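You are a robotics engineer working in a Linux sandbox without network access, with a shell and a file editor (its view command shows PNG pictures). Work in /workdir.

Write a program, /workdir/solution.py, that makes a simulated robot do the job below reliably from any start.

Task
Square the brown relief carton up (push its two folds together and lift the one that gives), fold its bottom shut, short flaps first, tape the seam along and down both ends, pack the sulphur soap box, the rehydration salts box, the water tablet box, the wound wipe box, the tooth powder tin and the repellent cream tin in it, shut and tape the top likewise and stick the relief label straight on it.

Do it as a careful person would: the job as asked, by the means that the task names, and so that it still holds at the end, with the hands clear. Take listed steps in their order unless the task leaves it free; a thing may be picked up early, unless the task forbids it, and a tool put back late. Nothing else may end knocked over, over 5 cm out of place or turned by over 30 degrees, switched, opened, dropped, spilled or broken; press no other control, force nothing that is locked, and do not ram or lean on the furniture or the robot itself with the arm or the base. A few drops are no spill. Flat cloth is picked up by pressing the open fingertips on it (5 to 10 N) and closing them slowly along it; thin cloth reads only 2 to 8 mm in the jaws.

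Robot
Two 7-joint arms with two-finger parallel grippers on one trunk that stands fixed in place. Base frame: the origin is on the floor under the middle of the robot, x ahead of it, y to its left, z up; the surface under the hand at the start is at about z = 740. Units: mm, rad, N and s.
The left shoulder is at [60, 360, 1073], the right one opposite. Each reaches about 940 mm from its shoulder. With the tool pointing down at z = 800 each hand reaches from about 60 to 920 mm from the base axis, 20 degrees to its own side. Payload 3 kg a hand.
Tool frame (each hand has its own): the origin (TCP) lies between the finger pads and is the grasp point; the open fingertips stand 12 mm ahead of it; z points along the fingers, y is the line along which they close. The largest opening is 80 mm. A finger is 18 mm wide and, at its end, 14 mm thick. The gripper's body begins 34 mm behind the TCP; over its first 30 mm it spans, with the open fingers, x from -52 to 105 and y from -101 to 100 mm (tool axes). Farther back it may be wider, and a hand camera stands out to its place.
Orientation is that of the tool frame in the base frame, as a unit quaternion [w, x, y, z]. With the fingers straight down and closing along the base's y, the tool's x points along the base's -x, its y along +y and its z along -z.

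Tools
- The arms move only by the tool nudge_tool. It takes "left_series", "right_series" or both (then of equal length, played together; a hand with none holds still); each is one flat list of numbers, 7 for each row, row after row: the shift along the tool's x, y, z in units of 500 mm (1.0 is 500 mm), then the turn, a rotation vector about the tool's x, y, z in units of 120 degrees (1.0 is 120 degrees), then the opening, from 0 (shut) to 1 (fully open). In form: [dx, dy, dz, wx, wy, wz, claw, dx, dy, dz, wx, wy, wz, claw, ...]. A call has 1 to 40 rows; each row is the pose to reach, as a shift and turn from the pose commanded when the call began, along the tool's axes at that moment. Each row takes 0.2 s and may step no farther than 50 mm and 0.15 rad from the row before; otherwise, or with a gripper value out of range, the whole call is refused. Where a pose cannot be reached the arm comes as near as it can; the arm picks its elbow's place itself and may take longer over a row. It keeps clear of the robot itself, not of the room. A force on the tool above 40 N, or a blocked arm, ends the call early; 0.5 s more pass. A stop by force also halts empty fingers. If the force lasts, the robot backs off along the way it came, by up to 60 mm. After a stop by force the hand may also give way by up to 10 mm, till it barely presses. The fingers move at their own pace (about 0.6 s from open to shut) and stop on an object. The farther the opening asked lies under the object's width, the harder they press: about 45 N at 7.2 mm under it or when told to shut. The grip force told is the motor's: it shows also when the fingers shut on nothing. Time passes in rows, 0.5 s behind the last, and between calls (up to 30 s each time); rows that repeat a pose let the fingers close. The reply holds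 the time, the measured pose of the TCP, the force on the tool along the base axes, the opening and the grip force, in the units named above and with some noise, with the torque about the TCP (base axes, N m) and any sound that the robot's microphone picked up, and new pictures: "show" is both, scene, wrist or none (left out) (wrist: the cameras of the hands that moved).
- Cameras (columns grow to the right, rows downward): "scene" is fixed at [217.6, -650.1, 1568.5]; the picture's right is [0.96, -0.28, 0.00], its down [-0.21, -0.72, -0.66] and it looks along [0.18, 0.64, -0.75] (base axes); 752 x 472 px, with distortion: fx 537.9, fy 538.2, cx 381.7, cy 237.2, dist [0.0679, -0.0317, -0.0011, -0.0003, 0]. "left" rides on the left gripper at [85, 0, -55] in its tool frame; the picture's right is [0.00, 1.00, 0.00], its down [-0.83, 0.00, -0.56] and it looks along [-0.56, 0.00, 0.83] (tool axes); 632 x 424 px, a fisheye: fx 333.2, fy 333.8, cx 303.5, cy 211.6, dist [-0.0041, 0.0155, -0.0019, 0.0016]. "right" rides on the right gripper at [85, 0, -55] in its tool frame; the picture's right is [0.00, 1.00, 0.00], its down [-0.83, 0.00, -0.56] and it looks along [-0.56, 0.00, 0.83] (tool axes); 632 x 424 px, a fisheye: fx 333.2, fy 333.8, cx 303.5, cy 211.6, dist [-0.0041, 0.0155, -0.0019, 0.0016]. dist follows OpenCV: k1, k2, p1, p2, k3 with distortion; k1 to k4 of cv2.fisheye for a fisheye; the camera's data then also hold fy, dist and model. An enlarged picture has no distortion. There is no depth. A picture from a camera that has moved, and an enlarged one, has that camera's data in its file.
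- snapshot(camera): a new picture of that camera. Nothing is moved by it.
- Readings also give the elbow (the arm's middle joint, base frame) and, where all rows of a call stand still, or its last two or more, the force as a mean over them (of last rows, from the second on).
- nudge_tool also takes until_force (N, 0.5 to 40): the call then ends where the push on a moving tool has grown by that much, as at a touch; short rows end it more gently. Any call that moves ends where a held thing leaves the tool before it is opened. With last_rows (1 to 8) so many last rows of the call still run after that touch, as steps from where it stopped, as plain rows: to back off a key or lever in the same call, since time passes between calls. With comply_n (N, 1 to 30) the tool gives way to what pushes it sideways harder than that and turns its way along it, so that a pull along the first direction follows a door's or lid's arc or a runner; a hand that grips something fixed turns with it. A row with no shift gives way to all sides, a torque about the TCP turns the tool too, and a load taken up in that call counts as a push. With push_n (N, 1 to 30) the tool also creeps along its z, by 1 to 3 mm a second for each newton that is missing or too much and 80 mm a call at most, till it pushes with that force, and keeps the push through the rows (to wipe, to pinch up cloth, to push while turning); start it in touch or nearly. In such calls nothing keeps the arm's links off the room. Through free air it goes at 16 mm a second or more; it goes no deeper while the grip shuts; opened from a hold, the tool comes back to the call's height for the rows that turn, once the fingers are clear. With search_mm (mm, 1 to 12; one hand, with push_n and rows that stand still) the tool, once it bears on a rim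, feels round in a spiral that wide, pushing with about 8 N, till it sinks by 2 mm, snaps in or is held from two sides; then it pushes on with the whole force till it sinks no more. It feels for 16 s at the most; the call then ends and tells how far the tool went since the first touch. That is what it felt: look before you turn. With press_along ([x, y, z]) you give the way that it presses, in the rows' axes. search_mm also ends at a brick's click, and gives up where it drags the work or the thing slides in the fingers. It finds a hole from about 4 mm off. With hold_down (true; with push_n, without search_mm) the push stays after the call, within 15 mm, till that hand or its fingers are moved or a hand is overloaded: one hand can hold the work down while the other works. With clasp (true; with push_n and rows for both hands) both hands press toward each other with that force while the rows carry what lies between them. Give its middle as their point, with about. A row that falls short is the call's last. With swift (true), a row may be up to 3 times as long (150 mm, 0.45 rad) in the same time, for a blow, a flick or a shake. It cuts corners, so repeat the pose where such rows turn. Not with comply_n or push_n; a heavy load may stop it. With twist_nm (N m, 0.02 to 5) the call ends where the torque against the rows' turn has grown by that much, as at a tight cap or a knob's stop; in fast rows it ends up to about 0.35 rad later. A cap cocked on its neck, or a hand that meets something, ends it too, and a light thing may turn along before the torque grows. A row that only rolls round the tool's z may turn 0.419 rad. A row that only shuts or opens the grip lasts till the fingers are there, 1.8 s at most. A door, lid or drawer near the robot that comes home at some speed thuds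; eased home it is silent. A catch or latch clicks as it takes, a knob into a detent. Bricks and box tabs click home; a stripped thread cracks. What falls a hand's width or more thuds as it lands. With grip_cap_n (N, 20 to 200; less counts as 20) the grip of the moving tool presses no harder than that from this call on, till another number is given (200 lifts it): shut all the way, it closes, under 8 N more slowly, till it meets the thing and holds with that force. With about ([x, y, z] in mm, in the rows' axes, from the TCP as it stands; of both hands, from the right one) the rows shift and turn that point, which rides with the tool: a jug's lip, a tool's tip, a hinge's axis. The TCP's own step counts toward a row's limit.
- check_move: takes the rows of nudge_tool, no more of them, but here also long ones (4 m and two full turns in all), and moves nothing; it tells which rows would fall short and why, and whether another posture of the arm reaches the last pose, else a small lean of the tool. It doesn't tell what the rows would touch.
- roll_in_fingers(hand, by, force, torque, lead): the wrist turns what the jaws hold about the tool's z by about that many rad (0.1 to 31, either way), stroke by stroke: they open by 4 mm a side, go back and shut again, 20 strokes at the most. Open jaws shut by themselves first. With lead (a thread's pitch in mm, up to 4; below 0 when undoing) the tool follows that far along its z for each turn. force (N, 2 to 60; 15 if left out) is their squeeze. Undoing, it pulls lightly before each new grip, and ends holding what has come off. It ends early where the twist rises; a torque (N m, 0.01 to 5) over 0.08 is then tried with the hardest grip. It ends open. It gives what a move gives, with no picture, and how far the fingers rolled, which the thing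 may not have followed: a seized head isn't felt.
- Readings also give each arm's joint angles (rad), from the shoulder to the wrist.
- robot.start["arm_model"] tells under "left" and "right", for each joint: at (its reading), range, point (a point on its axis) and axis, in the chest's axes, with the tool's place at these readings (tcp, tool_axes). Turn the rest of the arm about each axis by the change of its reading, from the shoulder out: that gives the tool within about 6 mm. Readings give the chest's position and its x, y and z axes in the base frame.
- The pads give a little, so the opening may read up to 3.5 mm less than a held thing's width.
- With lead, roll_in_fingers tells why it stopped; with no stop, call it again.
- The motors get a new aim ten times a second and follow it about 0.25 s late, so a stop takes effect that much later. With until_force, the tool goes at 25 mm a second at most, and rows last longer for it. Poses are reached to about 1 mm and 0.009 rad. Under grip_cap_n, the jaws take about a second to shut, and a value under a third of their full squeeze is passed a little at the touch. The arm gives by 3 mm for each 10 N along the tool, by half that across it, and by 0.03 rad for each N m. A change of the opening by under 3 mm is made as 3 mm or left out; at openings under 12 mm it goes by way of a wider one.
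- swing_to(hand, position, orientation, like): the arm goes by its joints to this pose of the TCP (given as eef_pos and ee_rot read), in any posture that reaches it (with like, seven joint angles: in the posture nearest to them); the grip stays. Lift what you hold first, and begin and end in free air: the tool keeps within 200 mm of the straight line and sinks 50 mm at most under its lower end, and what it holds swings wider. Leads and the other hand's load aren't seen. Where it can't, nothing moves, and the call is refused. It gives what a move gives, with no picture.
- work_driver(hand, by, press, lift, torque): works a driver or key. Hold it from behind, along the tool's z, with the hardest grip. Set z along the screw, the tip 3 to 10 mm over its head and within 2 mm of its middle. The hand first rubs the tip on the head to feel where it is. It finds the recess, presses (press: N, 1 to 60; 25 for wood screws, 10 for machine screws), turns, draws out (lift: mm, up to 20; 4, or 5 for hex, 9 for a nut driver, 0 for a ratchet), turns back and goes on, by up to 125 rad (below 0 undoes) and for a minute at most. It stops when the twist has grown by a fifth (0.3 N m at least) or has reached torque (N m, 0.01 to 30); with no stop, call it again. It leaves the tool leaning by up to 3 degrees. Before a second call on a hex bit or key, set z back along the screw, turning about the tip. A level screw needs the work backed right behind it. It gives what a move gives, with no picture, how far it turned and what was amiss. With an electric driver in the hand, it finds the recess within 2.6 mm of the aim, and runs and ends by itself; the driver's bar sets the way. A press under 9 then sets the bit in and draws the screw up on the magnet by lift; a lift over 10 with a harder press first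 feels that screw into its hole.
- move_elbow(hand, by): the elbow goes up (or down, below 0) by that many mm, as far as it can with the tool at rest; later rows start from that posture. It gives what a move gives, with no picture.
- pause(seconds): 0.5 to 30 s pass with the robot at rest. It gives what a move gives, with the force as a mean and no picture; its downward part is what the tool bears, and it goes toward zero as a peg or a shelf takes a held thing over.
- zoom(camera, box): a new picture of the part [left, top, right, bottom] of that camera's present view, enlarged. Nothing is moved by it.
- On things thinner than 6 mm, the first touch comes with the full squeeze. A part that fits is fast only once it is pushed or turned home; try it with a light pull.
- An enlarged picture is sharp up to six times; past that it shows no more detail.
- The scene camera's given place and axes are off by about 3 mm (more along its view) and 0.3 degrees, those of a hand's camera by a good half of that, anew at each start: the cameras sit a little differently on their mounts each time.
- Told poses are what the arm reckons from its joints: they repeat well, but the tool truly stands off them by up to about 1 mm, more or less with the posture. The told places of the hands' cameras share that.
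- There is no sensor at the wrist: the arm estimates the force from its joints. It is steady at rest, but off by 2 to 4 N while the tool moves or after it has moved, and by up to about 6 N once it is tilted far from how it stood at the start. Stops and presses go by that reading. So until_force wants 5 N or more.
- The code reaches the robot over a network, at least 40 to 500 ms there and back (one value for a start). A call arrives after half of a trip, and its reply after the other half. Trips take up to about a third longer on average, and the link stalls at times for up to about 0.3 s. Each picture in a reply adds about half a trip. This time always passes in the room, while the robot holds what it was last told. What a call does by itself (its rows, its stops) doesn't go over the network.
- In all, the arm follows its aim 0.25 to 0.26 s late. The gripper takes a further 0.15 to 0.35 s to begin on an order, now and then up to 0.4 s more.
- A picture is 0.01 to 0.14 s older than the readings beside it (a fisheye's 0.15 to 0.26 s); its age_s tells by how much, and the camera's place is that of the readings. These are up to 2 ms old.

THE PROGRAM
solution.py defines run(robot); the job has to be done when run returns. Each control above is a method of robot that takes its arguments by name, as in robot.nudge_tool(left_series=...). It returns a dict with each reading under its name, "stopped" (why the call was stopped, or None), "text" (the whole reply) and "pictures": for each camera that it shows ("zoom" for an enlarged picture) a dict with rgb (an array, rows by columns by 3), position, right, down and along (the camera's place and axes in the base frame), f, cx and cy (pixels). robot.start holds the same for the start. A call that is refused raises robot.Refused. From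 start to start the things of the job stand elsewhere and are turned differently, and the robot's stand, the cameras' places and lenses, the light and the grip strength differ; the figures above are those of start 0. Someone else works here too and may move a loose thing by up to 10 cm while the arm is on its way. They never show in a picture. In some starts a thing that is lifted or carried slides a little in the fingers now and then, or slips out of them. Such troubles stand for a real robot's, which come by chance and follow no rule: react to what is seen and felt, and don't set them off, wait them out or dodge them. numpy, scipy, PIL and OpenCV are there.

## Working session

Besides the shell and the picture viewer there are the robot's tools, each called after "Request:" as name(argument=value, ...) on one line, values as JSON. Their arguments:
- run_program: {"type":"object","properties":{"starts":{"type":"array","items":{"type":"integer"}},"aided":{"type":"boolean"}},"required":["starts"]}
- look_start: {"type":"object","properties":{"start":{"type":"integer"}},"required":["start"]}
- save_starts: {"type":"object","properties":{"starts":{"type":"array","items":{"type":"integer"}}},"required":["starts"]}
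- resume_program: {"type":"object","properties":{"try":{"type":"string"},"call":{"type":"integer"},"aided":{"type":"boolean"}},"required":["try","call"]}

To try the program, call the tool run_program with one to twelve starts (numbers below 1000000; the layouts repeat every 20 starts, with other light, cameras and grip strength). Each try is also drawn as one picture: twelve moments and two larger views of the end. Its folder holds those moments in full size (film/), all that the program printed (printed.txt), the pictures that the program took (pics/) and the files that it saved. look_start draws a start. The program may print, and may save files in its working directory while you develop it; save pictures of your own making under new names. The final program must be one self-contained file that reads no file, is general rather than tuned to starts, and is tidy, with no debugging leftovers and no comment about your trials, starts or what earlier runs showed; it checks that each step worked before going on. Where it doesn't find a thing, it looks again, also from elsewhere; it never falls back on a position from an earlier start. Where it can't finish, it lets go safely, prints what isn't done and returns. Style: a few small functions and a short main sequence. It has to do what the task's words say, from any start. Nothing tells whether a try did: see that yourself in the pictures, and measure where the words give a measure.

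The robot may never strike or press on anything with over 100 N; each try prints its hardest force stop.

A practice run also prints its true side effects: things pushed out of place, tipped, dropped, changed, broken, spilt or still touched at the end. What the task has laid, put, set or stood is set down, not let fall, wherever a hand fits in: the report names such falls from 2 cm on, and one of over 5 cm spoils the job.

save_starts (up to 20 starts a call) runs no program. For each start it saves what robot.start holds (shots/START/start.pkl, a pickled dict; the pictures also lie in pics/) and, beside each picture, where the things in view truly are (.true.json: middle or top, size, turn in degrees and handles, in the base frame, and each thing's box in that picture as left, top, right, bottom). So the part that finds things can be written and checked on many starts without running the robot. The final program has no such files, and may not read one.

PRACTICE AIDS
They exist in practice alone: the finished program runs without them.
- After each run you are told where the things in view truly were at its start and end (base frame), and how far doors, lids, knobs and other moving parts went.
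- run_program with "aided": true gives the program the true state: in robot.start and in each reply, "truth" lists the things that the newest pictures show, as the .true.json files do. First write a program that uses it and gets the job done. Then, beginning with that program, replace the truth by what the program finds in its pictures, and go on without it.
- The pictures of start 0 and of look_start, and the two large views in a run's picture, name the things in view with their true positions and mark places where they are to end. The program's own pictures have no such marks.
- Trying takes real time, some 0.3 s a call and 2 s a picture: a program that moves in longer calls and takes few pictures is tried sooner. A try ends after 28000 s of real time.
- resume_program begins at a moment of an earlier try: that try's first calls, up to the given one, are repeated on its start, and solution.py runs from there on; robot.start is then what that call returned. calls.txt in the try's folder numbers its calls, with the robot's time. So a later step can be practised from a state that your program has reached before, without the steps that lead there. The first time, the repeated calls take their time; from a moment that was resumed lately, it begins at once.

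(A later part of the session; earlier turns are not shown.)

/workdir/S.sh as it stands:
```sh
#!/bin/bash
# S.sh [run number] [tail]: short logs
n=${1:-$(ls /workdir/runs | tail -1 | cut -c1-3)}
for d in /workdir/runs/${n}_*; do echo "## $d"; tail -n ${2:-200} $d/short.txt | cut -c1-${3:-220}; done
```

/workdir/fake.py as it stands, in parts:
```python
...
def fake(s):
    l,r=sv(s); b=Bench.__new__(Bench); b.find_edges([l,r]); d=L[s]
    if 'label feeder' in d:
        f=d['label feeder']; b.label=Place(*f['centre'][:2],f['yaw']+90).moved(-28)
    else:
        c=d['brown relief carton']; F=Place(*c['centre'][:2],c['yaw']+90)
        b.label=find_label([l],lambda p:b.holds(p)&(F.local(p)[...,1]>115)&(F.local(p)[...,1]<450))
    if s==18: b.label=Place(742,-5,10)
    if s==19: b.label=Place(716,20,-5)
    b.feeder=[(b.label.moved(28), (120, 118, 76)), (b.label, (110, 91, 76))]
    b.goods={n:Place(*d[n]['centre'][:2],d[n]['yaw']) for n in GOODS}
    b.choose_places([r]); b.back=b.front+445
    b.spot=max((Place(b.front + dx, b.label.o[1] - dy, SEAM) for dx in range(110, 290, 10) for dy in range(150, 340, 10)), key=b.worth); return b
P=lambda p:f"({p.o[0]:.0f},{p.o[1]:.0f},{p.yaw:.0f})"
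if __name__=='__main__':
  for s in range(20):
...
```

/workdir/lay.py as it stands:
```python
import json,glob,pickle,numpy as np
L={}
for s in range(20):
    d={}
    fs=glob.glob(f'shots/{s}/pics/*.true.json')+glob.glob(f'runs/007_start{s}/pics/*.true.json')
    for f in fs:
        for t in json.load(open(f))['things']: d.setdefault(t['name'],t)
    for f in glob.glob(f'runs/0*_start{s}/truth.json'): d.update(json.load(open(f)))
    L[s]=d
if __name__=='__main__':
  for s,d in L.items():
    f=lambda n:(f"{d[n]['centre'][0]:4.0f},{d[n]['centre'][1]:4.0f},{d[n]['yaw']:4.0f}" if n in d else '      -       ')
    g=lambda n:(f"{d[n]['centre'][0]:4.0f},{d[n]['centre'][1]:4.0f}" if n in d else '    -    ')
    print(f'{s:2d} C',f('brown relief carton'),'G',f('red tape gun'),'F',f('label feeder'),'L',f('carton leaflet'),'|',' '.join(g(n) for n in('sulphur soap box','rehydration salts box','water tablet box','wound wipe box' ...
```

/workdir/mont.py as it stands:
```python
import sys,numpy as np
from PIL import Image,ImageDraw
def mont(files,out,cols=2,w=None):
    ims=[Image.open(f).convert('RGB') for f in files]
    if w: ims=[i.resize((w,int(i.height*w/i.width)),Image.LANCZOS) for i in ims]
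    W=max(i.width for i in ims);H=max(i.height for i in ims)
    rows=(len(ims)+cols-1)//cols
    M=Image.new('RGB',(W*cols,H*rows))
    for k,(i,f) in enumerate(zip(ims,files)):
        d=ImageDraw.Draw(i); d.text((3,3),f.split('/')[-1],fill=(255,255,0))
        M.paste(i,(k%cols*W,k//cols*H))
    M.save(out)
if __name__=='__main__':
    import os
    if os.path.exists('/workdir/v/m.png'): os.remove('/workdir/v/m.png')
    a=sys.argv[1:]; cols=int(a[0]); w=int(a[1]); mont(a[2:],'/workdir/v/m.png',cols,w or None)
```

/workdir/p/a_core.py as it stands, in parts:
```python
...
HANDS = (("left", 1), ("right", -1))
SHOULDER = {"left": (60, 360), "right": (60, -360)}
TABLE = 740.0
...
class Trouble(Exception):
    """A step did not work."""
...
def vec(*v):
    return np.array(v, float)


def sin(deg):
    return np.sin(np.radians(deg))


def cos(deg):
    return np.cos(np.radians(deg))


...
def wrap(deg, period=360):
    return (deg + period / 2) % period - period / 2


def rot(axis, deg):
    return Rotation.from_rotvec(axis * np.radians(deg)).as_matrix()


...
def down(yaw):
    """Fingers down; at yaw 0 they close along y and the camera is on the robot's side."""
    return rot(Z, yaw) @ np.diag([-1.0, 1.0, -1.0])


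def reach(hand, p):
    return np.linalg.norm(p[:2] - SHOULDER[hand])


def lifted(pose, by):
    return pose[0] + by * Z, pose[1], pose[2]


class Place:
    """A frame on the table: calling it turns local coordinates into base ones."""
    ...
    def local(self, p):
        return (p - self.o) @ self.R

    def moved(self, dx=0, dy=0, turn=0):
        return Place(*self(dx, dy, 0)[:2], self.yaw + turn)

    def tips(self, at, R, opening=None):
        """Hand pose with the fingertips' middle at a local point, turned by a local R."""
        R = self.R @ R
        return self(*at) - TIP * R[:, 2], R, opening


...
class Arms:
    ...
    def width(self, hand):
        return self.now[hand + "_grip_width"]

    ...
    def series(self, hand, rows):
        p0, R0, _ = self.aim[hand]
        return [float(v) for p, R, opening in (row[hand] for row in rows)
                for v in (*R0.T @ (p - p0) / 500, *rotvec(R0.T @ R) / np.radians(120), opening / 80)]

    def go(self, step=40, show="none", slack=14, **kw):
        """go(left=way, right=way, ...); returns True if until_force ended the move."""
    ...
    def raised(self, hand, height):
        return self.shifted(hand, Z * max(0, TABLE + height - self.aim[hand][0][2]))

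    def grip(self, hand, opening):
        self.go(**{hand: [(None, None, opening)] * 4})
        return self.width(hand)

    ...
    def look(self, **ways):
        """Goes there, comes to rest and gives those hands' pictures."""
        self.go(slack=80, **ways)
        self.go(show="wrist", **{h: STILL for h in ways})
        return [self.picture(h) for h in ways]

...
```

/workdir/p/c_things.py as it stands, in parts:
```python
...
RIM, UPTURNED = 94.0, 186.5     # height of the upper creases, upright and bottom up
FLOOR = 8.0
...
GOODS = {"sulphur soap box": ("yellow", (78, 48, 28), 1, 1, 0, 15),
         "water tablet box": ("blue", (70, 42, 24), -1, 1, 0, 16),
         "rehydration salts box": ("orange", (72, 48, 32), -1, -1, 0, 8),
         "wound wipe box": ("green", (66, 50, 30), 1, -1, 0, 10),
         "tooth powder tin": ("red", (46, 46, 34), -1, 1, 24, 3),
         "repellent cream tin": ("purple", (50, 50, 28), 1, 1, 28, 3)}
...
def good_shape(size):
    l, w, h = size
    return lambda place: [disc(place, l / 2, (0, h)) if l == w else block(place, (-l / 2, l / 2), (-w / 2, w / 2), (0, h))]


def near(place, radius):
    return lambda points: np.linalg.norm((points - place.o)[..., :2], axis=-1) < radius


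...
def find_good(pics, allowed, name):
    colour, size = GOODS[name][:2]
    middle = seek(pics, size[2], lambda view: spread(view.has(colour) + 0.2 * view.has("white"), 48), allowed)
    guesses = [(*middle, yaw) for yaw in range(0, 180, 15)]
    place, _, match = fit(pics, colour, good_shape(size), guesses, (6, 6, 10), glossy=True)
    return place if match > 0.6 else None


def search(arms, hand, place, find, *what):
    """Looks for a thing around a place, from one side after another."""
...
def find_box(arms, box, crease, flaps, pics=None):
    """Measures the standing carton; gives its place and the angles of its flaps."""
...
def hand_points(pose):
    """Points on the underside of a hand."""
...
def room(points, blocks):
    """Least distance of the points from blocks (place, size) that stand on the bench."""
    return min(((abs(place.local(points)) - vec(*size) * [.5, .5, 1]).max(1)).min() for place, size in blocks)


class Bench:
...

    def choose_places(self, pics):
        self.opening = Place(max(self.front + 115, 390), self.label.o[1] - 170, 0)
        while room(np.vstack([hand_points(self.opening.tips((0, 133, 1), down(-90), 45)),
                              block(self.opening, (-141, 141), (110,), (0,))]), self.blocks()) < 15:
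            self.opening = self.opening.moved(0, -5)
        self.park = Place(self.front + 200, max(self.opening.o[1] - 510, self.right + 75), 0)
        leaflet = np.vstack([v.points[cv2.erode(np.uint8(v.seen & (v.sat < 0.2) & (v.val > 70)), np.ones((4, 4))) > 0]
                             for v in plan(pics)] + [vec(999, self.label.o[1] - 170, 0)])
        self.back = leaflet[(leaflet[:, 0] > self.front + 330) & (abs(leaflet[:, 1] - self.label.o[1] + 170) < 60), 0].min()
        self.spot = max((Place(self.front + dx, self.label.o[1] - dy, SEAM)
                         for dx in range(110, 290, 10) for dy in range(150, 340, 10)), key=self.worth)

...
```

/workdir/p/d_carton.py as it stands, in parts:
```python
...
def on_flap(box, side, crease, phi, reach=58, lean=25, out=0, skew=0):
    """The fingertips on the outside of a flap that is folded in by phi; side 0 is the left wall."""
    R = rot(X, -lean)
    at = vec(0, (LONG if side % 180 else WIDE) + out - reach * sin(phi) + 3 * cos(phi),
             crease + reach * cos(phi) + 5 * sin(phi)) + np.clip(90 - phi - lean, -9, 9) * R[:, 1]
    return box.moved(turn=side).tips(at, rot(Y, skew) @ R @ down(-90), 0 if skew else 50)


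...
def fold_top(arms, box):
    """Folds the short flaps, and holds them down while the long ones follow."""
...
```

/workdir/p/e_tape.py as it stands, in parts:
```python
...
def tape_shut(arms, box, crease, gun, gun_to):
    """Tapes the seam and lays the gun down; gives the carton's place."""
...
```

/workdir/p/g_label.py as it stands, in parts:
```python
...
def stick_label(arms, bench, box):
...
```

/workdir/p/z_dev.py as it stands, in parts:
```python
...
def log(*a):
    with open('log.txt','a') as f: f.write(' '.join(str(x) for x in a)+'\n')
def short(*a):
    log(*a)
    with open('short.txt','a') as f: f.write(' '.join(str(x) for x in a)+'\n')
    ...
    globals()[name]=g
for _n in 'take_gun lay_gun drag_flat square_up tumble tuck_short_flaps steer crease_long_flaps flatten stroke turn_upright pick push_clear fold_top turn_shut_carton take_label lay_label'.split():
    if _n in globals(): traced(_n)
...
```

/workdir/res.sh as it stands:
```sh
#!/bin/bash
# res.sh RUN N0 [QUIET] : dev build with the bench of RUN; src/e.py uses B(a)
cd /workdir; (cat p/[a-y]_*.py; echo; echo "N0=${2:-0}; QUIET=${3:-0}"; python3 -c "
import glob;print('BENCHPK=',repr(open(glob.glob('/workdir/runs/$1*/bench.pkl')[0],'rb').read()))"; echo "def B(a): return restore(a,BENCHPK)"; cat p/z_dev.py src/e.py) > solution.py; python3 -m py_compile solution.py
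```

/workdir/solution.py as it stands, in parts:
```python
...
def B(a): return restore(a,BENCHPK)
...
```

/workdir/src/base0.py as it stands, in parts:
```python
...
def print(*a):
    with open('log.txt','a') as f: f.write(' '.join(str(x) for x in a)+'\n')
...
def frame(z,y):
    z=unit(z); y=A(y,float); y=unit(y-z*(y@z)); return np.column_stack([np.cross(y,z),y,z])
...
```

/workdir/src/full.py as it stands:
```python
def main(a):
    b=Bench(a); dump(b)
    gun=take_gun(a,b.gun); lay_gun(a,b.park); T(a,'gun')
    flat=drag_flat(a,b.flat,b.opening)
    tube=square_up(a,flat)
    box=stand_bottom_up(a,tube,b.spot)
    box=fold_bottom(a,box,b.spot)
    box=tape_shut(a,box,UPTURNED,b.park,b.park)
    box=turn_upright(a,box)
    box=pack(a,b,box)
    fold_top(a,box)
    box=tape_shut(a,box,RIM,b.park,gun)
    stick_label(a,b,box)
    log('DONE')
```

View /workdir/start0/pics/000_scene.png

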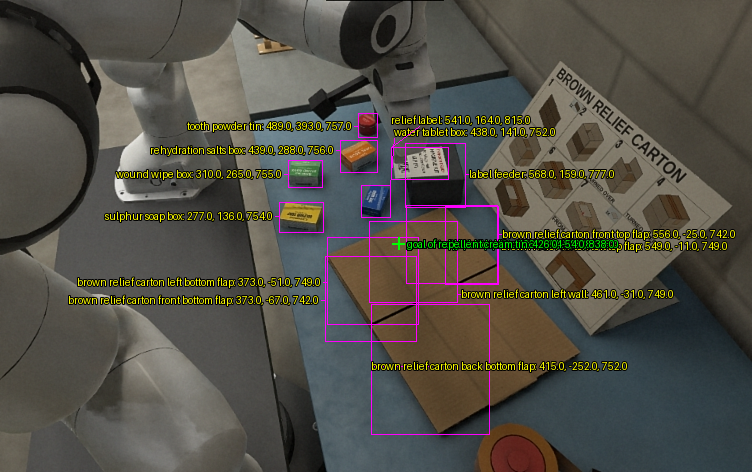

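```bash
cd /workdir && cp -r p p_bak1 && cat > p/f_pack.py <<'EOF'
# ---------------------------------------------------------------- packing

DEPTH = 14.0                    # how far the fingertips reach down a thing's sides
CARRY = 240.0
OPEN_CARTON = (226, 360, 190)   # the room that it takes with its flaps
COLUMN = Place(*SHOULDER["left"], 0), (200, 200, 400)


def easy_yaw(hand, p):
    """The yaw of a hand pointing down at p that leaves its wrist in mid-range."""
    x, y = p[:2] - SHOULDER[hand]
    return np.degrees(np.arctan2(y, x)) - 45 * dict(HANDS)[hand]


def twist(hand, pose):
    return wrap(np.degrees(np.arctan2(-pose[1][0, 1], pose[1][1, 1])) - easy_yaw(hand, pose[0]))


def travel(arms, hand, pose):
    """A way for the hand over everything on the bench to a pose."""
    p, q = arms.raised(hand, CARRY)[0], vec(*pose[0][:2], max(pose[0][2], TABLE + CARRY))
    a, b = twist(hand, arms.aim[hand]), twist(hand, pose)
    between = [(p + t * (q - p), down(easy_yaw(hand, p + t * (q - p)) + a + t * (b - a)), pose[2]) for t in (1 / 3, 2 / 3)]
    return [(p, None, None), *between, (q, *pose[1:]), pose]


def rest(arms, hand):
    arms.go(**{hand: travel(arms, hand, (vec(450, 540 * dict(HANDS)[hand], 1100), down(0), 80))}, slack=80)


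def hand_for(place):
    return "left" if reach("left", place.o) > 330 else "right"


def grasps(size, plain):
    """Ways to hold a thing, in its own frame. A plain one is upright, central and across its width."""
    is_round = size[0] == size[1]
    for turn in range(0, 360, 15 if is_round else 180 if plain else 90):
        along, across = size[:2] if turn % 180 == 0 else size[1::-1]
        shifts = (0,) if plain or is_round else (0, -along / 4, along / 4)
        for shift, pitch in product(shifts, (0,) if plain else (0, -25, 25)):
            if across < 73:
                yield (vec(shift * cos(turn), shift * sin(turn), size[2] - DEPTH),
                       rot(Z, turn) @ rot(Y, pitch) @ down(0), min(80, across + 22))


def ease(hand, pose, blocks):
    """The room round a hand, less a little for a twisted wrist."""
    turn = abs(twist(hand, pose))
    return min(room(hand_points(pose), blocks), 20) - turn / 60 - 99 * (turn > 150)


def best_grasp(place, size, blocks, plain):
    options = [(ease(hand_for(place), place.tips(*grasp), blocks), grasp) for grasp in grasps(size, plain)]
    return max(options, key=lambda option: option[0])


def choose_grasp(place, size, blocks):
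    """A plain grasp where there is room for one, else the roomiest; and whether it is plain."""
    (free, plain), (most, other) = (best_grasp(place, size, blocks, plain) for plain in (True, False))
    return (plain, True) if free > min(4, most - 2) else (other, False)


def grab(arms, bench, name, obstacles):
    """Looks for one of the goods and grips it; gives the hand, the grasp and whether that is plain."""
    size, blocks = GOODS[name][1], bench.blocks(name) + obstacles
    for _ in range(6):
        was = bench.goods[name]
        hand = hand_for(was)
        for other in SHOULDER:
            if other != hand and abs(arms.aim[other][0][1]) < 520:
                rest(arms, other)
        grasp, plain = choose_grasp(was, size, blocks)
        place = find_good(arms.look(**{hand: travel(arms, hand, lifted(was.tips(*grasp), 90))}), near(was, 60), name)
        if not place or np.linalg.norm(place.o - was.o) > 20:
            bench.goods[name] = search(arms, hand, was, find_good, name)
            continue
        turn = 0 if size[0] == size[1] else wrap(place.yaw - was.yaw, 180)
        bench.goods[name] = place = Place(*place.o[:2], was.yaw + turn)
        pose = place.tips(*grasp)
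        if room(hand_points(pose), blocks) < min(3, room(hand_points(was.tips(*grasp)), blocks) - 1):
            continue
        arms.go(**{hand: [lifted(pose, 90), lifted(pose, DEPTH + 12)]})
        if not arms.go(**{hand: pose}, step=5, until_force=10) and arms.grip(hand, 0) > size[1] - 6:
            return hand, grasp, plain
        arms.grip(hand, pose[2])
    raise Trouble(f"the {name} could not be picked up")


def free_place(bench, name, hand, grasp, blocks):
    """A place nearby where a thing can be set down as it is held and then gripped plainly."""
    def worth(to):
        free = min(ease(hand, to.tips(*grasp), blocks), room(good_shape(size)(to)[0], blocks),
                   best_grasp(to, size, blocks, True)[0])
        return min(free, 14) - np.linalg.norm(to.o - place.o) / 100

    size, place = GOODS[name][1], bench.goods[name]
    spots = [Place(bench.front + dx, y, yaw) for dx in range(55, 380, 30)
             for y in np.arange(bench.left - 55, bench.label.o[1] - 60, -30) for yaw in range(0, 360, 45)]
    return max((to for to in spots if 340 < reach(hand, to.o) < 740 and room(to.o[None], blocks) > 40), key=worth)


def set_aside(arms, bench, name, hand, grasp, obstacles):
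    """Puts the held thing down where the hand has room."""
    to = free_place(bench, name, hand, grasp, bench.blocks(name) + obstacles)
    arms.go(**{hand: travel(arms, hand, lifted(to.tips(*grasp[:2], 0), 15))})
    arms.go(**{hand: lifted(to.tips(*grasp[:2]), -1)}, step=4)
    arms.grip(hand, grasp[2])
    arms.go(**{hand: arms.raised(hand, CARRY)})
    bench.goods[name] = to


def in_the_way(bench, name):
    place, carton = bench.goods[name], [(bench.spot, OPEN_CARTON)]
    return near(bench.spot, 200)(place.o) or best_grasp(place, GOODS[name][1], carton, True)[0] < 6


def make_room(arms, bench):
    """Moves the goods that lie too near to where the carton is going to stand."""
    for name in GOODS:
        if in_the_way(bench, name):
            hand, grasp, _ = grab(arms, bench, name, [COLUMN])
            set_aside(arms, bench, name, hand, grasp, [COLUMN, *bench.taken()])


def stow(arms, hand, box, name):
    """Sets the held thing down in its place in the carton."""
    _, (_, width, height), row, column, z, lean = GOODS[name]
    R = rot(X, column * lean) @ down(0 if row > 0 else -180)
    at = vec(row * 45, column * (45 - (height - DEPTH) * sin(lean)), FLOOR + z + height - DEPTH + width / 2 * sin(lean))
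    arms.go(**{hand: travel(arms, hand, box.tips(at + 30 * Z, R, 0))})
    arms.go(**{hand: box.tips(at - 4 * Z, R)}, step=3, until_force=6)
    arms.grip(hand, width + 10)
    arms.go(**{hand: box.tips(vec(*at[:2], CARRY), R)})


def next_good(bench, obstacles):
    """The boxes come before the tins, and among them the one with the most room."""
    return max([name for name in bench.goods if "box" in name] or bench.goods,
               key=lambda name: best_grasp(bench.goods[name], GOODS[name][1], bench.blocks(name) + obstacles, True)[0])


def pack(arms, bench, box):
    obstacles = [COLUMN, (box, OPEN_CARTON)]
    for _ in range(20):
        name = next_good(bench, obstacles)
        hand, grasp, plain = grab(arms, bench, name, obstacles)
        if plain:
            stow(arms, hand, box, name)
            del bench.goods[name]
        else:
            set_aside(arms, bench, name, hand, grasp, obstacles)
        if not bench.goods:
            return find_box(arms, box, RIM, (-62, 0, -62, 0))[0]
    raise Trouble("the goods could not all be packed")


EOF
sed -i '1i from itertools import product\n' p/a_core.py
python3 - <<'EOF'
import re
s=open('/workdir/p/c_things.py').read()
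s=s.replace('''    def choose_places(self, pics):''','''    def taken(self):
        """The room that the carton takes, flat, while it is opened and standing."""
        return [(place.moved(0, -95), (290, 480, 30)) for place in (self.flat, self.opening)] + [
            (self.spot, OPEN_CARTON), (Place(*self.spot.o[:2], 0), (300, 300, 30))]

    def choose_places(self, pics):''')
open('/workdir/p/c_things.py','w').write(s)
s=open('/workdir/fake.py').read()
s=s.replace("    b.goods={n:","    c=d['brown relief carton']; b.flat=Place(*c['centre'][:2],c['yaw']+90)\n    b.goods={n:")
open('/workdir/fake.py','w').write(s[:s.index("if __name__")])
EOF
cat vlib.py | head -20
cat > t_g2.py <<'EOF'
from fake import *
import sys
from multiprocessing import Pool
def one(s):
    b=fake(s); out=[]; t0=time.time(); w=b.worth(b.spot)
    def aside(n,obs,obs2):
        size,place=GOODS[n][1],b.goods[n]; h=hand_for(place)
        g,plain=choose_grasp(place,size,b.blocks(n)+obs)
        f=room(hand_points(place.tips(*g)),b.blocks(n)+obs)
        to=free_place(b,n,h,g,b.blocks(n)+obs2); b.goods[n]=to
        out.append(f"{n[:4]}{h[0]} {'P' if plain else 'o%d'%g[2]} {f:.0f} d{np.linalg.norm(to.o-place.o):.0f} r{room(hand_points(to.tips(*g)),b.blocks(n)+obs2):.0f}->{best_grasp(to,size,b.blocks(n)+obs2,True)[0]:.0f}")
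    for n in GOODS:
        if in_the_way(b,n): aside(n,[COLUMN],[COLUMN,*b.taken()])
    out.append('||'); obs=[COLUMN,(b.spot,OPEN_CARTON)]
    for k in range(14):
        if not b.goods: break
        n=next_good(b,obs); g,plain=choose_grasp(b.goods[n],GOODS[n][1],b.blocks(n)+obs)
        if plain:
            f=room(hand_points(b.goods[n].tips(*g)),b.blocks(n)+obs)
            if f<8: out.append(f'{n[:4]} tight {f:.0f}')
            del b.goods[n]
        else: aside(n,obs,obs)
    return f"{s} {P(b.spot)} {w:.0f} | "+' | '.join(out)+' %.0fs'%(time.time()-t0)
for l in Pool(4).map(one,range(20)): print(l)
EOF
nproc; time python3 t_g2.py
```

```text
import json,glob,os,time
from PIL import Image
for f in sorted(glob.glob('/workdir/p/[a-y]_*.py')): exec(open(f).read())
def loadpic(f,opening=80):
    f=f.replace('.png','')
    d=json.load(open(f+'.json')); d={k:(np.array(v) if isinstance(v,list) else v) for k,v in d.items()}
    d['rgb']=np.array(Image.open(f+'.png').convert('RGB')); d['opening']=opening; d['axes']=np.array([d['right'],d['down'],d['along']]); return d
def pic_of(v): return np.uint8(np.clip(cv2.cvtColor(cv2.merge([v.hue,v.sat,v.val]),cv2.COLOR_HSV2RGB),0,255))
def overlay(v,solids=None,score=None):
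    im=pic_of(v)
    if score is not None: im=np.uint8(im*.6+np.dstack([np.clip(-score,0,1)*0,np.clip(score,0,1),np.clip(-score,0,1)*.5])*100)
    if solids is not None:
        c,_=cv2.findContours(v.cover(solids),cv2.RETR_LIST,cv2.CHAIN_APPROX_NONE); cv2.drawContours(im,c,-1,(255,0,255),1)
    return im
def sheet(ims,cols,out='/workdir/v/m.png',w=None):
    if w: ims=[cv2.resize(i,(w,w*i.shape[0]//i.shape[1]),interpolation=cv2.INTER_AREA) for i in ims]
    ims=ims+[ims[0]*0]*(-len(ims)%cols)
    Image.fromarray(np.vstack([np.hstack(ims[i:i+cols]) for i in range(0,len(ims),cols)])).save(out)
def sv(s):
    d=f'/workdir/runs/007_start{s}' if s<10 else f'/workdir/runs/034_start{s}'
2
0 (466,-106,33) 17 | watel o64 10 d308 r36->19 | || | rehyl o80 26 d21 r30->19 1s
1 (450,-271,33) 49 | || 0s
2 (498,-264,33) 12 | rehyl P 14 d14 r17->16 | wounl P 13 d286 r16->15 | || | watel o64 33 d9 r22->20 | tootl o68 22 d24 r49->20 6s
3 (470,-214,33) 22 | || | wounl o80 37 d20 r24->19 0s
4 (516,-190,33) 65 | || 0s
5 (522,-139,33) 65 | sulpl P 26 d17 r20->20 | || | rehyl o70 8 d28 r41->19 | tootl o68 16 d32 r16->17 5s
6 (460,-273,33) 52 | || | wounl o72 -4 d86 r23->18 | repe tight 7 1s
7 (470,-214,33) 22 | || | wounl o80 7 d38 r27->18 1s
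8 (358,-324,33) 59 | sulpl P 49 d66 r18->17 | || | rehyl o80 20 d48 r18->18 1s
9 (516,-224,33) 54 | wounl P 25 d200 r23->19 | || | rehyl o80 22 d40 r21->19 1s
10 (478,-258,33) 59 | sulpl P 26 d16 r15->15 | || 1s
11 (460,-264,33) 45 | || | water o80 28 d28 r32->19 | wounl o80 21 d33 r27->18 1s
12 (450,-271,33) 49 | || | wate tight 8 | sulpl o70 -7 d15 r17->15 0s
13 (506,-221,33) 65 | || | wounl o72 1 d83 r30->17 1s
14 (510,-118,33) 65 | || | wounl o80 14 d47 r17->17 1s
15 (460,-279,33) 15 | sulpl P 24 d81 r21->19 | wounl o80 25 d127 r22->20 | || 2s
16 (518,-214,33) 65 | || | tootl o68 23 d18 r30->19 3s
17 (380,-314,33) 59 | || | woun tight 5 | sulpr o70 2 d31 r23->19 | repe tight 7 0s
18 (540,-245,33) 13 | || 0s
19 (550,-220,33) 19 | sulpl P 25 d184 r19->18 | rehyl o80 17 d295 r19->19 | || 1s
real	0m10.168s
user	0m16.976s
sys	0m0.660s
```

```bash
cd /workdir && cat > t_g3.py <<'EOF'
from fake import *
def fam(size,pitches,rolls,depth=14,maxw=73):
    for turn in range(0,360,90):
        along, across = size[:2] if turn % 180 == 0 else size[1::-1]
        for shift,pitch,roll in product((0,-along/4,along/4),pitches,rolls):
            if across<maxw: yield (turn,round(shift),pitch,roll),(vec(shift * cos(turn), shift * sin(turn), size[2] - depth), rot(Z, turn) @ rot(Y, pitch) @rot(X,roll)@ down(0), min(80, across + 22))
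for s,n in ((6,'wound wipe box'),(12,'sulphur soap box'),(13,'wound wipe box'),(17,'sulphur soap box'),(7,'wound wipe box'),(5,'rehydration salts box')):
    b=fake(s); size=GOODS[n][1]; pl=b.goods[n]
    b.goods={k:v for k,v in b.goods.items() if 'tin' in k or k==n}
    bl=b.blocks(n)+[COLUMN,(b.spot,OPEN_CARTON)]
    print(s,n,np.round(b.label.local(pl.o)),round(pl.yaw-b.label.yaw),hand_for(pl))
    for pit,rol in (((0,-25,25),(0,)),((0,-25,25),(0,-12,12)),((0,-20,20,-40,40),(0,)),((0,-20,20,-40,40),(0,-12,12)),((0,),(0,-12,12,-20,20))):
        o=max(((ease(hand_for(pl),pl.tips(*g),bl),k,room(hand_points(pl.tips(*g)),bl)) for k,g in fam(size,pit,rol)))
        print('   ',pit,rol,np.round(o[0]),o[1],round(o[2]))
EOF
python3 t_g3.py
```

```text
6 wound wipe box [-109.  -68.    0.] 87 left
    (0, -25, 25) (0,) -4.0 (180, 16, 0, 0) -4
    (0, -25, 25) (0, -12, 12) 2.0 (180, -16, 25, 12) 2
    (0, -20, 20, -40, 40) (0,) 2.0 (180, -16, 40, 0) 2
    (0, -20, 20, -40, 40) (0, -12, 12) 3.0 (180, -16, 20, 12) 4
    (0,) (0, -12, 12, -20, 20) 6.0 (180, -16, 0, 20) 6
12 sulphur soap box [  2. 141.   0.] 6 left
    (0, -25, 25) (0,) -8.0 (0, -20, -25, 0) -7
    (0, -25, 25) (0, -12, 12) 7.0 (180, 20, 25, 12) 9
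    (0, -20, 20, -40, 40) (0,) -8.0 (0, 20, 40, 0) -7
    (0, -20, 20, -40, 40) (0, -12, 12) 7.0 (0, 20, 40, -12) 8
    (0,) (0, -12, 12, -20, 20) 15.0 (0, 20, 0, -20) 16
13 wound wipe box [-95. -10.   0.] -121 left
    (0, -25, 25) (0,) 0.0 (0, 16, 25, 0) 1
    (0, -25, 25) (0, -12, 12) 4.0 (0, 16, 25, 12) 5
    (0, -20, 20, -40, 40) (0,) 2.0 (90, -12, -40, 0) 3
    (0, -20, 20, -40, 40) (0, -12, 12) 3.0 (0, 16, 20, 12) 4
    (0,) (0, -12, 12, -20, 20) 3.0 (0, 16, 0, 20) 4
17 sulphur soap box [-219.  195.    0.] -5 right
    (0, -25, 25) (0,) 1.0 (180, 20, 25, 0) 2
    (0, -25, 25) (0, -12, 12) 3.0 (180, 20, 25, 12) 4
    (0, -20, 20, -40, 40) (0,) 1.0 (180, 20, 40, 0) 2
    (0, -20, 20, -40, 40) (0, -12, 12) 4.0 (180, 20, 40, 12) 5
    (0,) (0, -12, 12, -20, 20) 3.0 (180, 20, 0, 20) 4
7 wound wipe box [-115.  -31.    0.] -57 left
    (0, -25, 25) (0,) 6.0 (270, 12, 25, 0) 7
    (0, -25, 25) (0, -12, 12) 18.0 (270, 12, 25, 12) 19
    (0, -20, 20, -40, 40) (0,) 6.0 (270, 12, 40, 0) 7
    (0, -20, 20, -40, 40) (0, -12, 12) 18.0 (270, 12, 40, 12) 19
    (0,) (0, -12, 12, -20, 20) 18.0 (90, -12, 0, -20) 22
5 rehydration salts box [-104.   52.    0.] 0 left
    (0, -25, 25) (0,) 7.0 (0, -18, -25, 0) 8
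    (0, -25, 25) (0, -12, 12) 12.0 (0, -18, -25, -12) 13
    (0, -20, 20, -40, 40) (0,) 10.0 (270, -12, -40, 0) 11
    (0, -20, 20, -40, 40) (0, -12, 12) 17.0 (270, -12, -40, 12) 17
    (0,) (0, -12, 12, -20, 20) 13.0 (0, -18, 0, -20) 14
```

```bash
cd /workdir && python3 - <<'EOF'
s=open('p/f_pack.py').read()
s=s.replace('''        for shift, pitch in product(shifts, (0,) if plain else (0, -25, 25)):
            if across < 73:
                yield (vec(shift * cos(turn), shift * sin(turn), size[2] - DEPTH),
                       rot(Z, turn) @ rot(Y, pitch) @ down(0), min(80, across + 22))
''','''        leans = [(0, 0)] if plain else product((0, -25, 25), (0, -14, 14))
        for shift, (pitch, roll) in product(shifts, leans):
            if across < 73:
                yield (vec(shift * cos(turn), shift * sin(turn), size[2] - DEPTH + abs(roll) / 7),
                       rot(Z, turn) @ rot(Y, pitch) @ rot(X, roll) @ down(0), min(80, across + 20))
''')
s=s.replace('''    """The room round a hand, less a little for a twisted wrist."""
    turn = abs(twist(hand, pose))
    return min(room(hand_points(pose), blocks), 20) - turn / 60 - 99 * (turn > 150)
''','''    """The room round a hand, less a little for a twisted wrist and for leaning."""
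    points, turn = hand_points(pose), abs(twist(hand, pose))
    free = min(room(points, blocks), 4 * (points[:, 2].min() - TABLE), 16)
    return free - turn / 60 - 99 * (turn > 150) - 8 * abs(pose[1][2, 1]) - abs(pose[1][2, 0])
''')
s=s.replace("return min(free, 14) - np","return min(free, 12) - np")
open('p/f_pack.py','w').write(s)
EOF
time python3 t_g2.py
```

```text
0 (466,-106,33) 17 | watel o62 10 d308 r37->15 | || | rehyl o80 26 d21 r30->15 1s
1 (450,-271,33) 49 | || 0s
2 (498,-264,33) 12 | rehyl P 14 d14 r15->14 | wounl P 21 d286 r17->15 | || | watel o62 33 d9 r23->16 | tootl o66 22 d24 r49->16 6s
3 (470,-214,33) 22 | || | wounl o80 22 d20 r19->15 1s
4 (516,-190,33) 65 | || 0s
5 (522,-139,33) 65 | sulpl P 26 d17 r20->16 | || | rehyl o80 14 d41 r33->15 | tootl o66 16 d32 r16->14 5s
6 (460,-273,33) 52 | || | wounl o70 5 d65 r15->14 | repe tight 7 1s
7 (470,-214,33) 22 | || | wounl o80 21 d55 r21->14 1s
8 (358,-324,33) 59 | sulpl P 49 d38 r30->16 | || | rehyl o80 20 d25 r15->15 1s
9 (516,-224,33) 54 | wounl P 26 d200 r23->15 | || | rehyl o80 22 d40 r21->15 1s
10 (478,-258,33) 59 | sulpl P 26 d16 r15->15 | || 1s
11 (460,-264,33) 45 | || | water o80 28 d28 r14->15 | wounl o80 21 d33 r27->14 1s
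12 (450,-271,33) 49 | || | wate tight 7 | sulpl o68 9 d42 r34->15 1s
13 (506,-221,33) 65 | || | wounl o70 6 d105 r19->16 1s
14 (510,-118,33) 65 | || | wounl o80 14 d25 r15->16 1s
15 (460,-279,33) 15 | sulpl P 24 d81 r21->15 | wounl o80 25 d127 r22->16 | || 1s
16 (518,-214,33) 65 | || | tootl o66 23 d18 r30->15 3s
17 (380,-314,33) 59 | || | woun tight 5 | sulpr o68 5 d8 r32->7 | sulp tight 8 | repe tight 7 0s
18 (540,-245,33) 13 | || 0s
19 (550,-220,33) 19 | sulpl P 26 d184 r20->15 | rehyl o80 17 d295 r19->15 | || 1s
real	0m10.601s
user	0m18.833s
sys	0m0.575s
```

```bash
cd /workdir && sed -i 's/turn_upright pick push_clear/turn_upright grab set_aside stow/' p/z_dev.py && cat > src/e.py <<'EOF'
def main(a):
    b=B(a); gun=b.gun; box=Place(473,-218,34.5)
    for n in list(GOODS)[:3]: del b.goods[n]
    box=pack(a,b,box)
    fold_top(a,box)
    box=tape_shut(a,box,RIM,b.park,gun)
    stick_label(a,b,box)
    log('DONE')
EOF
./res.sh 073 160 1
python3 - <<'EOF'
s=open('/workdir/src/full.py').read()
s=s.replace("    gun=take_gun","    make_room(a,b)\n    gun=take_gun")
open('/workdir/src/full.py','w').write(s)
EOF
```

```text
(no output)
```

Request:
resume_program(try="075_start3", call=160, aided=true)

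```text
start 3: the program ran to its end; ended at 629 s after 47 calls; force stops 0; side effects: relief carton left top is still touched; relief carton back top is still touched; relief carton right top is still touched; relief carton front top is still touched; picture: runs/076_start3/film.png
truly, at the start (base frame, mm): brown relief carton middle [403.0, -85.0, 742.0], turned -90.0 degrees; sulphur soap box middle [290.0, 134.0, 754.0], turned 53.0 degrees; brown relief carton inside top [363.0, -85.0, 838.0], turned -90.0 degrees; rehydration salts box middle [424.0, 316.0, 756.0], turned 82.0 degrees; water tablet box middle [286.0, 251.0, 752.0], turned -121.0 degrees; wound wipe box middle [397.0, 193.0, 755.0], turned 33.0 degrees; tooth powder tin middle [543.0, 265.0, 757.0], turned -21.0 degrees; repellent cream tin middle [629.0, 251.0, 754.0], turned -128.0 degrees; relief label middle [516.0, 116.0, 815.0], turned -90.0 degrees; carton leaflet middle [757.0, -180.0, 873.0], turned -90.0 degrees; brown relief carton left top flap middle [493.0, -70.0, 749.0], turned to 0.0 degrees (shut 90.0, open 0.0); brown relief carton front top flap middle [497.0, -85.0, 742.0], turned to 0.0 degrees (shut 90.0, open 0.0); brown relief carton back top flap middle [497.0, -275.0, 752.0], turned to 0.0 degrees (shut 90.0, open 0.0); label feeder middle [544.0, 116.0, 777.0], turned -90.0 degrees; brown relief carton left wall middle [403.0, -70.0, 749.0], turned to 2.0 degrees (shut 90.0, open 0.0); brown relief carton back wall middle [403.0, -275.0, 752.0], turned to 178.0 degrees (shut 90.0, open 0.0)
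truly, at the end (base frame, mm): brown relief carton middle [414.0, -135.0, 787.0], turned 37.0 degrees; sulphur soap box middle [479.0, -154.0, 761.0], turned 35.0 degrees; brown relief carton inside top [472.0, -213.0, 748.0], turned 37.0 degrees; rehydration salts box middle [463.0, -277.0, 763.0], turned 37.0 degrees; water tablet box middle [408.0, -207.0, 759.0], turned 36.0 degrees; wound wipe box middle [535.0, -225.0, 762.0], turned 37.0 degrees; tooth powder tin middle [411.0, -206.0, 788.0], turned -97.0 degrees; repellent cream tin middle [480.0, -152.0, 789.0], turned -106.0 degrees; relief label middle [516.0, 116.0, 815.0], turned -90.0 degrees; brown relief carton front top flap middle [439.0, -167.0, 859.0], turned to 57.0 degrees (shut 90.0, open 0.0); brown relief carton back wall middle [527.0, -293.0, 787.0], turned to 88.9 degrees (shut 90.0, open 0.0); brown relief carton left top flap middle [420.0, -253.0, 823.0], turned to 97.4 degrees (shut 90.0, open 0.0); brown relief carton right top flap middle [521.0, -175.0, 823.0], turned to 97.1 degrees (shut 90.0, open 0.0); brown relief carton back top flap middle [552.0, -326.0, 857.0], turned to -60.1 degrees (shut 90.0, open 0.0); brown relief carton back bottom flap middle [498.0, -254.0, 742.0], turned to 90.0 degrees (shut 90.0, open 0.0); brown relief carton left bottom flap middle [420.0, -253.0, 745.0], turned to 89.8 degrees (shut 90.0, open 0.0)
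truly, parts that move: brown relief carton left top flap turns from 90 (shut) to 0 (open) degrees: 0 at the start, 0 to 97.4 on the way, 97.4 at the end; brown relief carton front top flap turns from 90 (shut) to 0 (open) degrees: 0 at the start, -74.6 to 57 on the way, 57 at the end; brown relief carton back top flap turns from 90 (shut) to 0 (open) degrees: 0 at the start, -76.3 to 0 on the way, -60.1 at the end; brown relief carton left wall turns from 90 (shut) to 0 (open) degrees: 2 at the start, 2 to 91.2 on the way, 91.1 at the end; brown relief carton back wall turns from 90 (shut) to 0 (open) degrees: 178 at the start, 88.8 to 178 on the way, 88.9 at the end; brown relief carton right top flap turns from 90 (shut) to 0 (open) degrees: 0 at the start, 0 to 97.1 on the way, 97.1 at the end; brown relief carton front bottom flap turns from 90 (shut) to 0 (open) degrees: 90.1 at the start, 90 to 90.1 on the way, 90 at the end; brown relief carton right wall turns from 90 (shut) to 0 (open) degrees: 91.2 at the start, 91.1 to 91.2 on the way, 91.1 at the end
```

```bash
cd /workdir && ./S.sh 076 30 300; tail -8 runs/076_start3/log.txt | cut -c1-200; ls runs/076_start3/film; python3 mont.py 2 700 runs/076_start3/film/09* runs/076_start3/film/11*
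```

```text
## /workdir/runs/076_start3
> grab @160 wound wipe box
  fit@162 wipe (397,190,34.0)  0.78 | [397,193,755] y33 t0
> set_aside @165 wound wipe box left
> grab @169 wound wipe box
  fit@171 wipe (394,219,0.0)  0.97 | [393,221,755] y0 t0
> stow @174 left wound wipe box
> grab @178 repellent cream tin
  fit@180 repellent (630,249,46.9)  0.92 | [629,251,754] y-128 t0
> stow @183 left repellent cream tin
> grab @187 tooth powder tin
  fit@189 tooth (542,263,32.5)  0.97 | [543,265,757] y-21 t0
> stow @192 left tooth powder tin
  fit@198 carton (473,-218,34.6) [1, -63, -1, -60, 0] 0.89 | C[418,-135,787] y35 t90 I[474,-215,748] ftf -60 ktf -58
> fold_top @198
   206 TEXT ['left hand out of reach, approached as far as the arm can: row 21 (row 21: the arm would meet the other arm; short by 3.0 mm and 0.0 rad)']
TROUBLE 206 a pose was out of reach ['fold_top:727', 'fold:716']
201[612] l[557,-155,957] F[1,-4,-2] w0.0 r[390,-279,958] F[2,-1,1] w0.0 
202[615] l[343,-26,1009] F[2,-2,-1] w0.0 
203[619] r[500,-257,902] F[0,-1,0] 
204[621] r[500,-256,840] F[2,2,8] 
205[624] r[500,-256,838] F[2,-1,9] 
206[629] l[440,-167,878] F[-2,3,4] 
   206 TEXT ['left hand out of reach, approached as far as the arm can: row 21 (row 21: the arm would meet the other arm; short by 3.0 mm and 0.0 rad)']
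TROUBLE 206 a pose was out of reach ['fold_top:727', 'fold:716']
00_410s.png
01_433s.png
02_459s.png
03_459s.png
04_488s.png
05_515s.png
06_542s.png
07_575s.png
08_610s.png
09_610s.png
10_629s.png
11_629s.png
```

View /workdir/v/m.png

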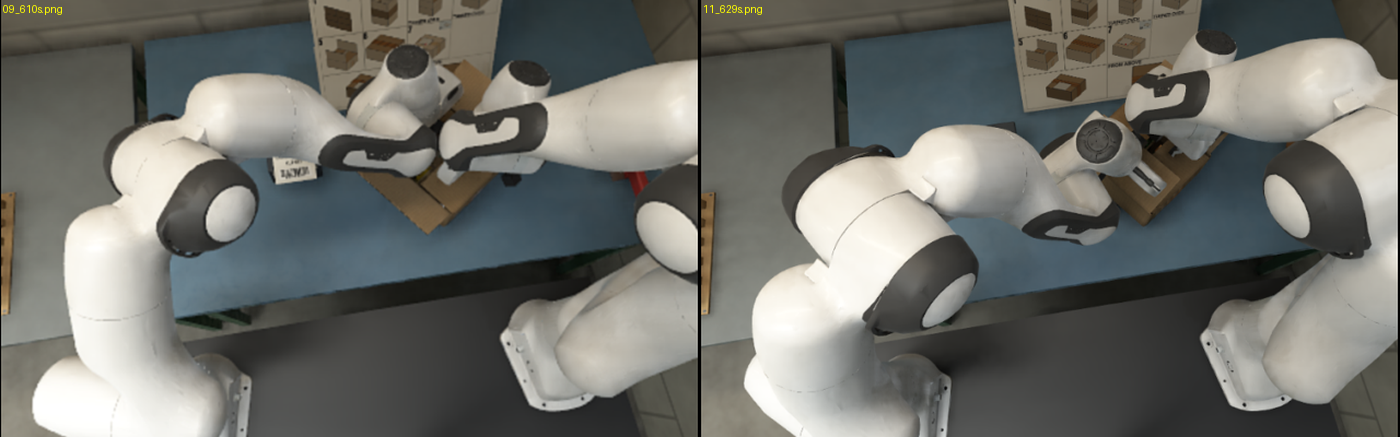

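```bash
cd /workdir && ls p_old; grep -n -A32 "def fold_top" p_old/*.py | cut -d- -f2- | cut -c1-190 | head -60; grep -n -A8 "def on_flap" p_old/*.py | cut -c1-200
```

```text
a_core.py
b_cam.py
c_carton.py
d_tape.py
e_pack.py
f_label.py
z_dev.py
p_old/c_carton.py:34:def on_flap(box, side, crease, phi, reach=58, lean=25, out=0, skew=0):
p_old/c_carton.py-35-    """Both fingertips on the outside of a flap that is folded in by phi; side 0 is the left wall."""
p_old/c_carton.py-36-    R = rot(X, -lean)
p_old/c_carton.py-37-    at = vec(0, (LONG if side % 180 else WIDE) + out - reach * sin(phi) + 3 * cos(phi),
p_old/c_carton.py-38-             crease + reach * cos(phi) + 5 * sin(phi)) + np.clip(90 - phi - lean, -9, 9) * R[:, 1]
p_old/c_carton.py-39-    return box.moved(turn=side).tips(at, rot(Y, skew) @ R @ down(-90), 0 if skew else 50)
```

```bash
cd /workdir && cat p_old/e_pack.py | tail -42 | cut -c1-190; cat p_old/f_label.py | cut -c1-190 | head -70
```

```text
# ---------------------------------------------------------------- packing

# size; then row, column and height of its place in the carton, and the hand's lean there
GOODS = {"sulphur soap box": ((78, 48, 28), 1, 1, 0, 15),
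         "water tablet box": ((70, 42, 24), -1, 1, 0, 16),
         "rehydration salts box": ((72, 48, 32), -1, -1, 0, 8),
         "wound wipe box": ((66, 50, 30), 1, -1, 0, 10),
         "tooth powder tin": ((46, 46, 34), -1, 1, 24, 3),
         "repellent cream tin": ((50, 50, 28), 1, 1, 28, 3)}
DEPTH = 14.0                    # how far the fingertips reach down a thing's sides


def hand_points(pose):
    """Points on the underside of the hand and of its way down."""
    p, R, opening = pose
    fingers = [(x, s * (opening / 2 + t), z) for x in (-9, 9) for s in (-1, 1)
               for z, t in ((12, 0), (12, 14), (-10, 18), (-34, 26))]
    body = [(x, y, -34) for x in (-31, 31) for y in np.linspace(-101, 101, 9)]
    camera = [(x, y, z) for x, z in ((65, -34), (105, -34), (-52, -44)) for y in (-25, 25)]
    return p + np.array(fingers + body + camera) @ R.T


def room(points, blocks):
    """Least distance of the points from blocks (place, size) that stand on the table."""
    return min(((abs(place.local(points)) - vec(*size) * [.5, .5, 1]).max(1)).min() for place, size in blocks)


def best_pose(place, turns, height, opening, blocks):
    """The roomiest way to bring the left fingertips down over a place."""
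    def worth(pose):
        yaw = np.degrees(np.arctan2(-pose[1][1, 0], -pose[1][0, 0]))
        return min(room(hand_points(pose), blocks), 20) - abs(wrap(yaw + 80)) / 40 - 99 * (55 < yaw < 115)
    pose = max((place.tips((0, 0, height), down(t), opening) for t in turns), key=worth)
    return pose, room(hand_points(pose), blocks)


def best_grasp(place, size, blocks):
    turns = range(0, 360, 15 if size[0] == size[1] else 180)
    return best_pose(place, turns, size[2] - DEPTH, size[1] + 22, blocks)


# ---------------------------------------------------------------- label

def pinch(label, x, z, pitch, opening=None):
    """Left hand pose at the label's near end, one finger above it and one below."""
    return label.tips((x, 0, z), rot(Y, pitch - 90) @ down(-90), opening)


def turn_shut_carton(arms, box, by):
    """A fingertip on each long wall turns the carton clockwise."""
    def pushers(turn, gap, z):
        b = box.moved(turn=turn)
        return {h: b.tips((s * 75, s * (WIDE + 9 + gap), z), rot(X, -s * 10) @ down(-s * 90), 0) for h, s in HANDS}
    arms.both([pushers(0, 25, 220), pushers(0, 12, 68)])
    arms.both([pushers(t, 0, 68) for t in np.linspace(0, by, 15)], step=10)
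    arms.both([pushers(by, 12, 68), pushers(by, 25, 220)])
```

```bash
cd /workdir && f=$(grep -l "hold_down=True" runs/*/solution.py | xargs grep -l "rot(X, *10)" | head -20); echo $f; f1=$(echo $f | cut -d' ' -f1); sed -n '/^def main/,$p' $f1 | cut -c1-200 | tail -30
```

```text
runs/049_start8/solution.py runs/050_start8/solution.py runs/060_start3/solution.py runs/061_start3/solution.py runs/062_start3/solution.py runs/063_start3/solution.py runs/064_start3/solution.py runs/065_start3/solution.py runs/066_start3/solution.py runs/067_start3/solution.py runs/068_start3/solution.py runs/069_start0/solution.py runs/069_start3/solution.py runs/069_start8/solution.py runs/070_start3/solution.py runs/071_start3/solution.py runs/072_start3/solution.py runs/073_start3/solution.py runs/074_start3/solution.py runs/075_start3/solution.py
def main(a):
    box=Place(471,-284,29)
    S=lambda phi,r=58,**k:{'left':on_flap(box,-90,90,phi,r,5,**k),'right':on_flap(box,90,90,phi,r,15,**k)}
    up=lambda P,dz:{h:lifted(p,dz) for h,p in P.items()}
    a.both([up(S(0,out=15),120)]); J(a)
    a.both([S(0,out=15)],show='scene')
    a.both([S(p) for p in range(0,101,10)],show='scene'); parts(a); J(a)
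    a.wait(15)
    a.both([S(70),S(45),up(S(45,out=30),110)],show='scene'); parts(a)
    a.go(left=box.tips((0,230,260),down(-90)))
    R=rot(X,10)@down(90)
    a.go(right=[box.tips((0,-45,230),R,80),box.tips((0,-45,150),R)])
    a.go(right=box.tips((0,-45,85),R),step=8,show='scene'); parts(a); J(a)
    a.press('right',[(None,None,None)]*10,-Z,10,hold_down=True,show='scene'); parts(a)
    def fold(h,side):
        f=lambda phi,r,**k:on_flap(box,side,RIM,phi,r,**k)
        a.go(**{h:[lifted(f(-65,85,out=20),100),f(-65,85,out=20),f(-65,85)]})
        a.go(**{h:[f(p,np.interp(p,[-65,0],[85,60])) for p in range(-60,1,10)]},show='scene'); parts(a)
        a.go(**{h:[f(p,60) for p in range(10,41,10)]},show='scene'); parts(a)
        a.go(**{h:[f(p,60) for p in(50,60,70,80,88)]},show='scene'); parts(a)
    fold('left',0)
    a.press('left',[(None,None,None)]*8,-Z,10,hold_down=True)
    a.go(right=[box.tips((0,-55,130),R),box.tips((0,-70,220),R)],show='scene'); parts(a)
    fold('right',180)
    a.go(right=on_flap(box,180,RIM,92,60))
    a.wait(30)
    W=lambda *k,**kw:{h:on_flap(box,s,RIM,*k,**kw) for h,s in(('left',0),('right',180))}
    a.both([W(70),W(45),W(30,80),W(0,170,10,40)],show='scene'); parts(a); J(a)
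    a.wait(10); parts(a,'scene')
```

```bash
cd /workdir && cat >> p/z_dev.py <<'EOF'
def CK(a,**ways):
    rows=a.rows({h:w if isinstance(w,list) else [w] for h,w in ways.items()},40)[:40]
    o=a.robot.r.check_move(**{h+'_series':a.series(h,rows) for h in ways})
    return f'{len(rows)} rows: '+' '.join(o['text'].split('\n'))[:170]
def J(a): short('  J',*[np.round(a.now[h+'_joint angles'],2).tolist() for h,_ in HANDS],a.now['left_elbow'],a.now['right_elbow'])
EOF
cat > src/e.py <<'EOF'
def main(a):
    b=B(a); box=Place(473,-218,34.6); J(a)
    for lean in (25,32,40,48):
        way=[on_flap(box,0,RIM,phi,60,lean) for phi in (0,20,40,60,75,88)]+[on_flap(box,0,RIM,88,r,lean) for r in range(70,160,10)]
        short(lean,CK(a,left=way))
EOF
./res.sh 073 205 0
```

```text
(no output)
```

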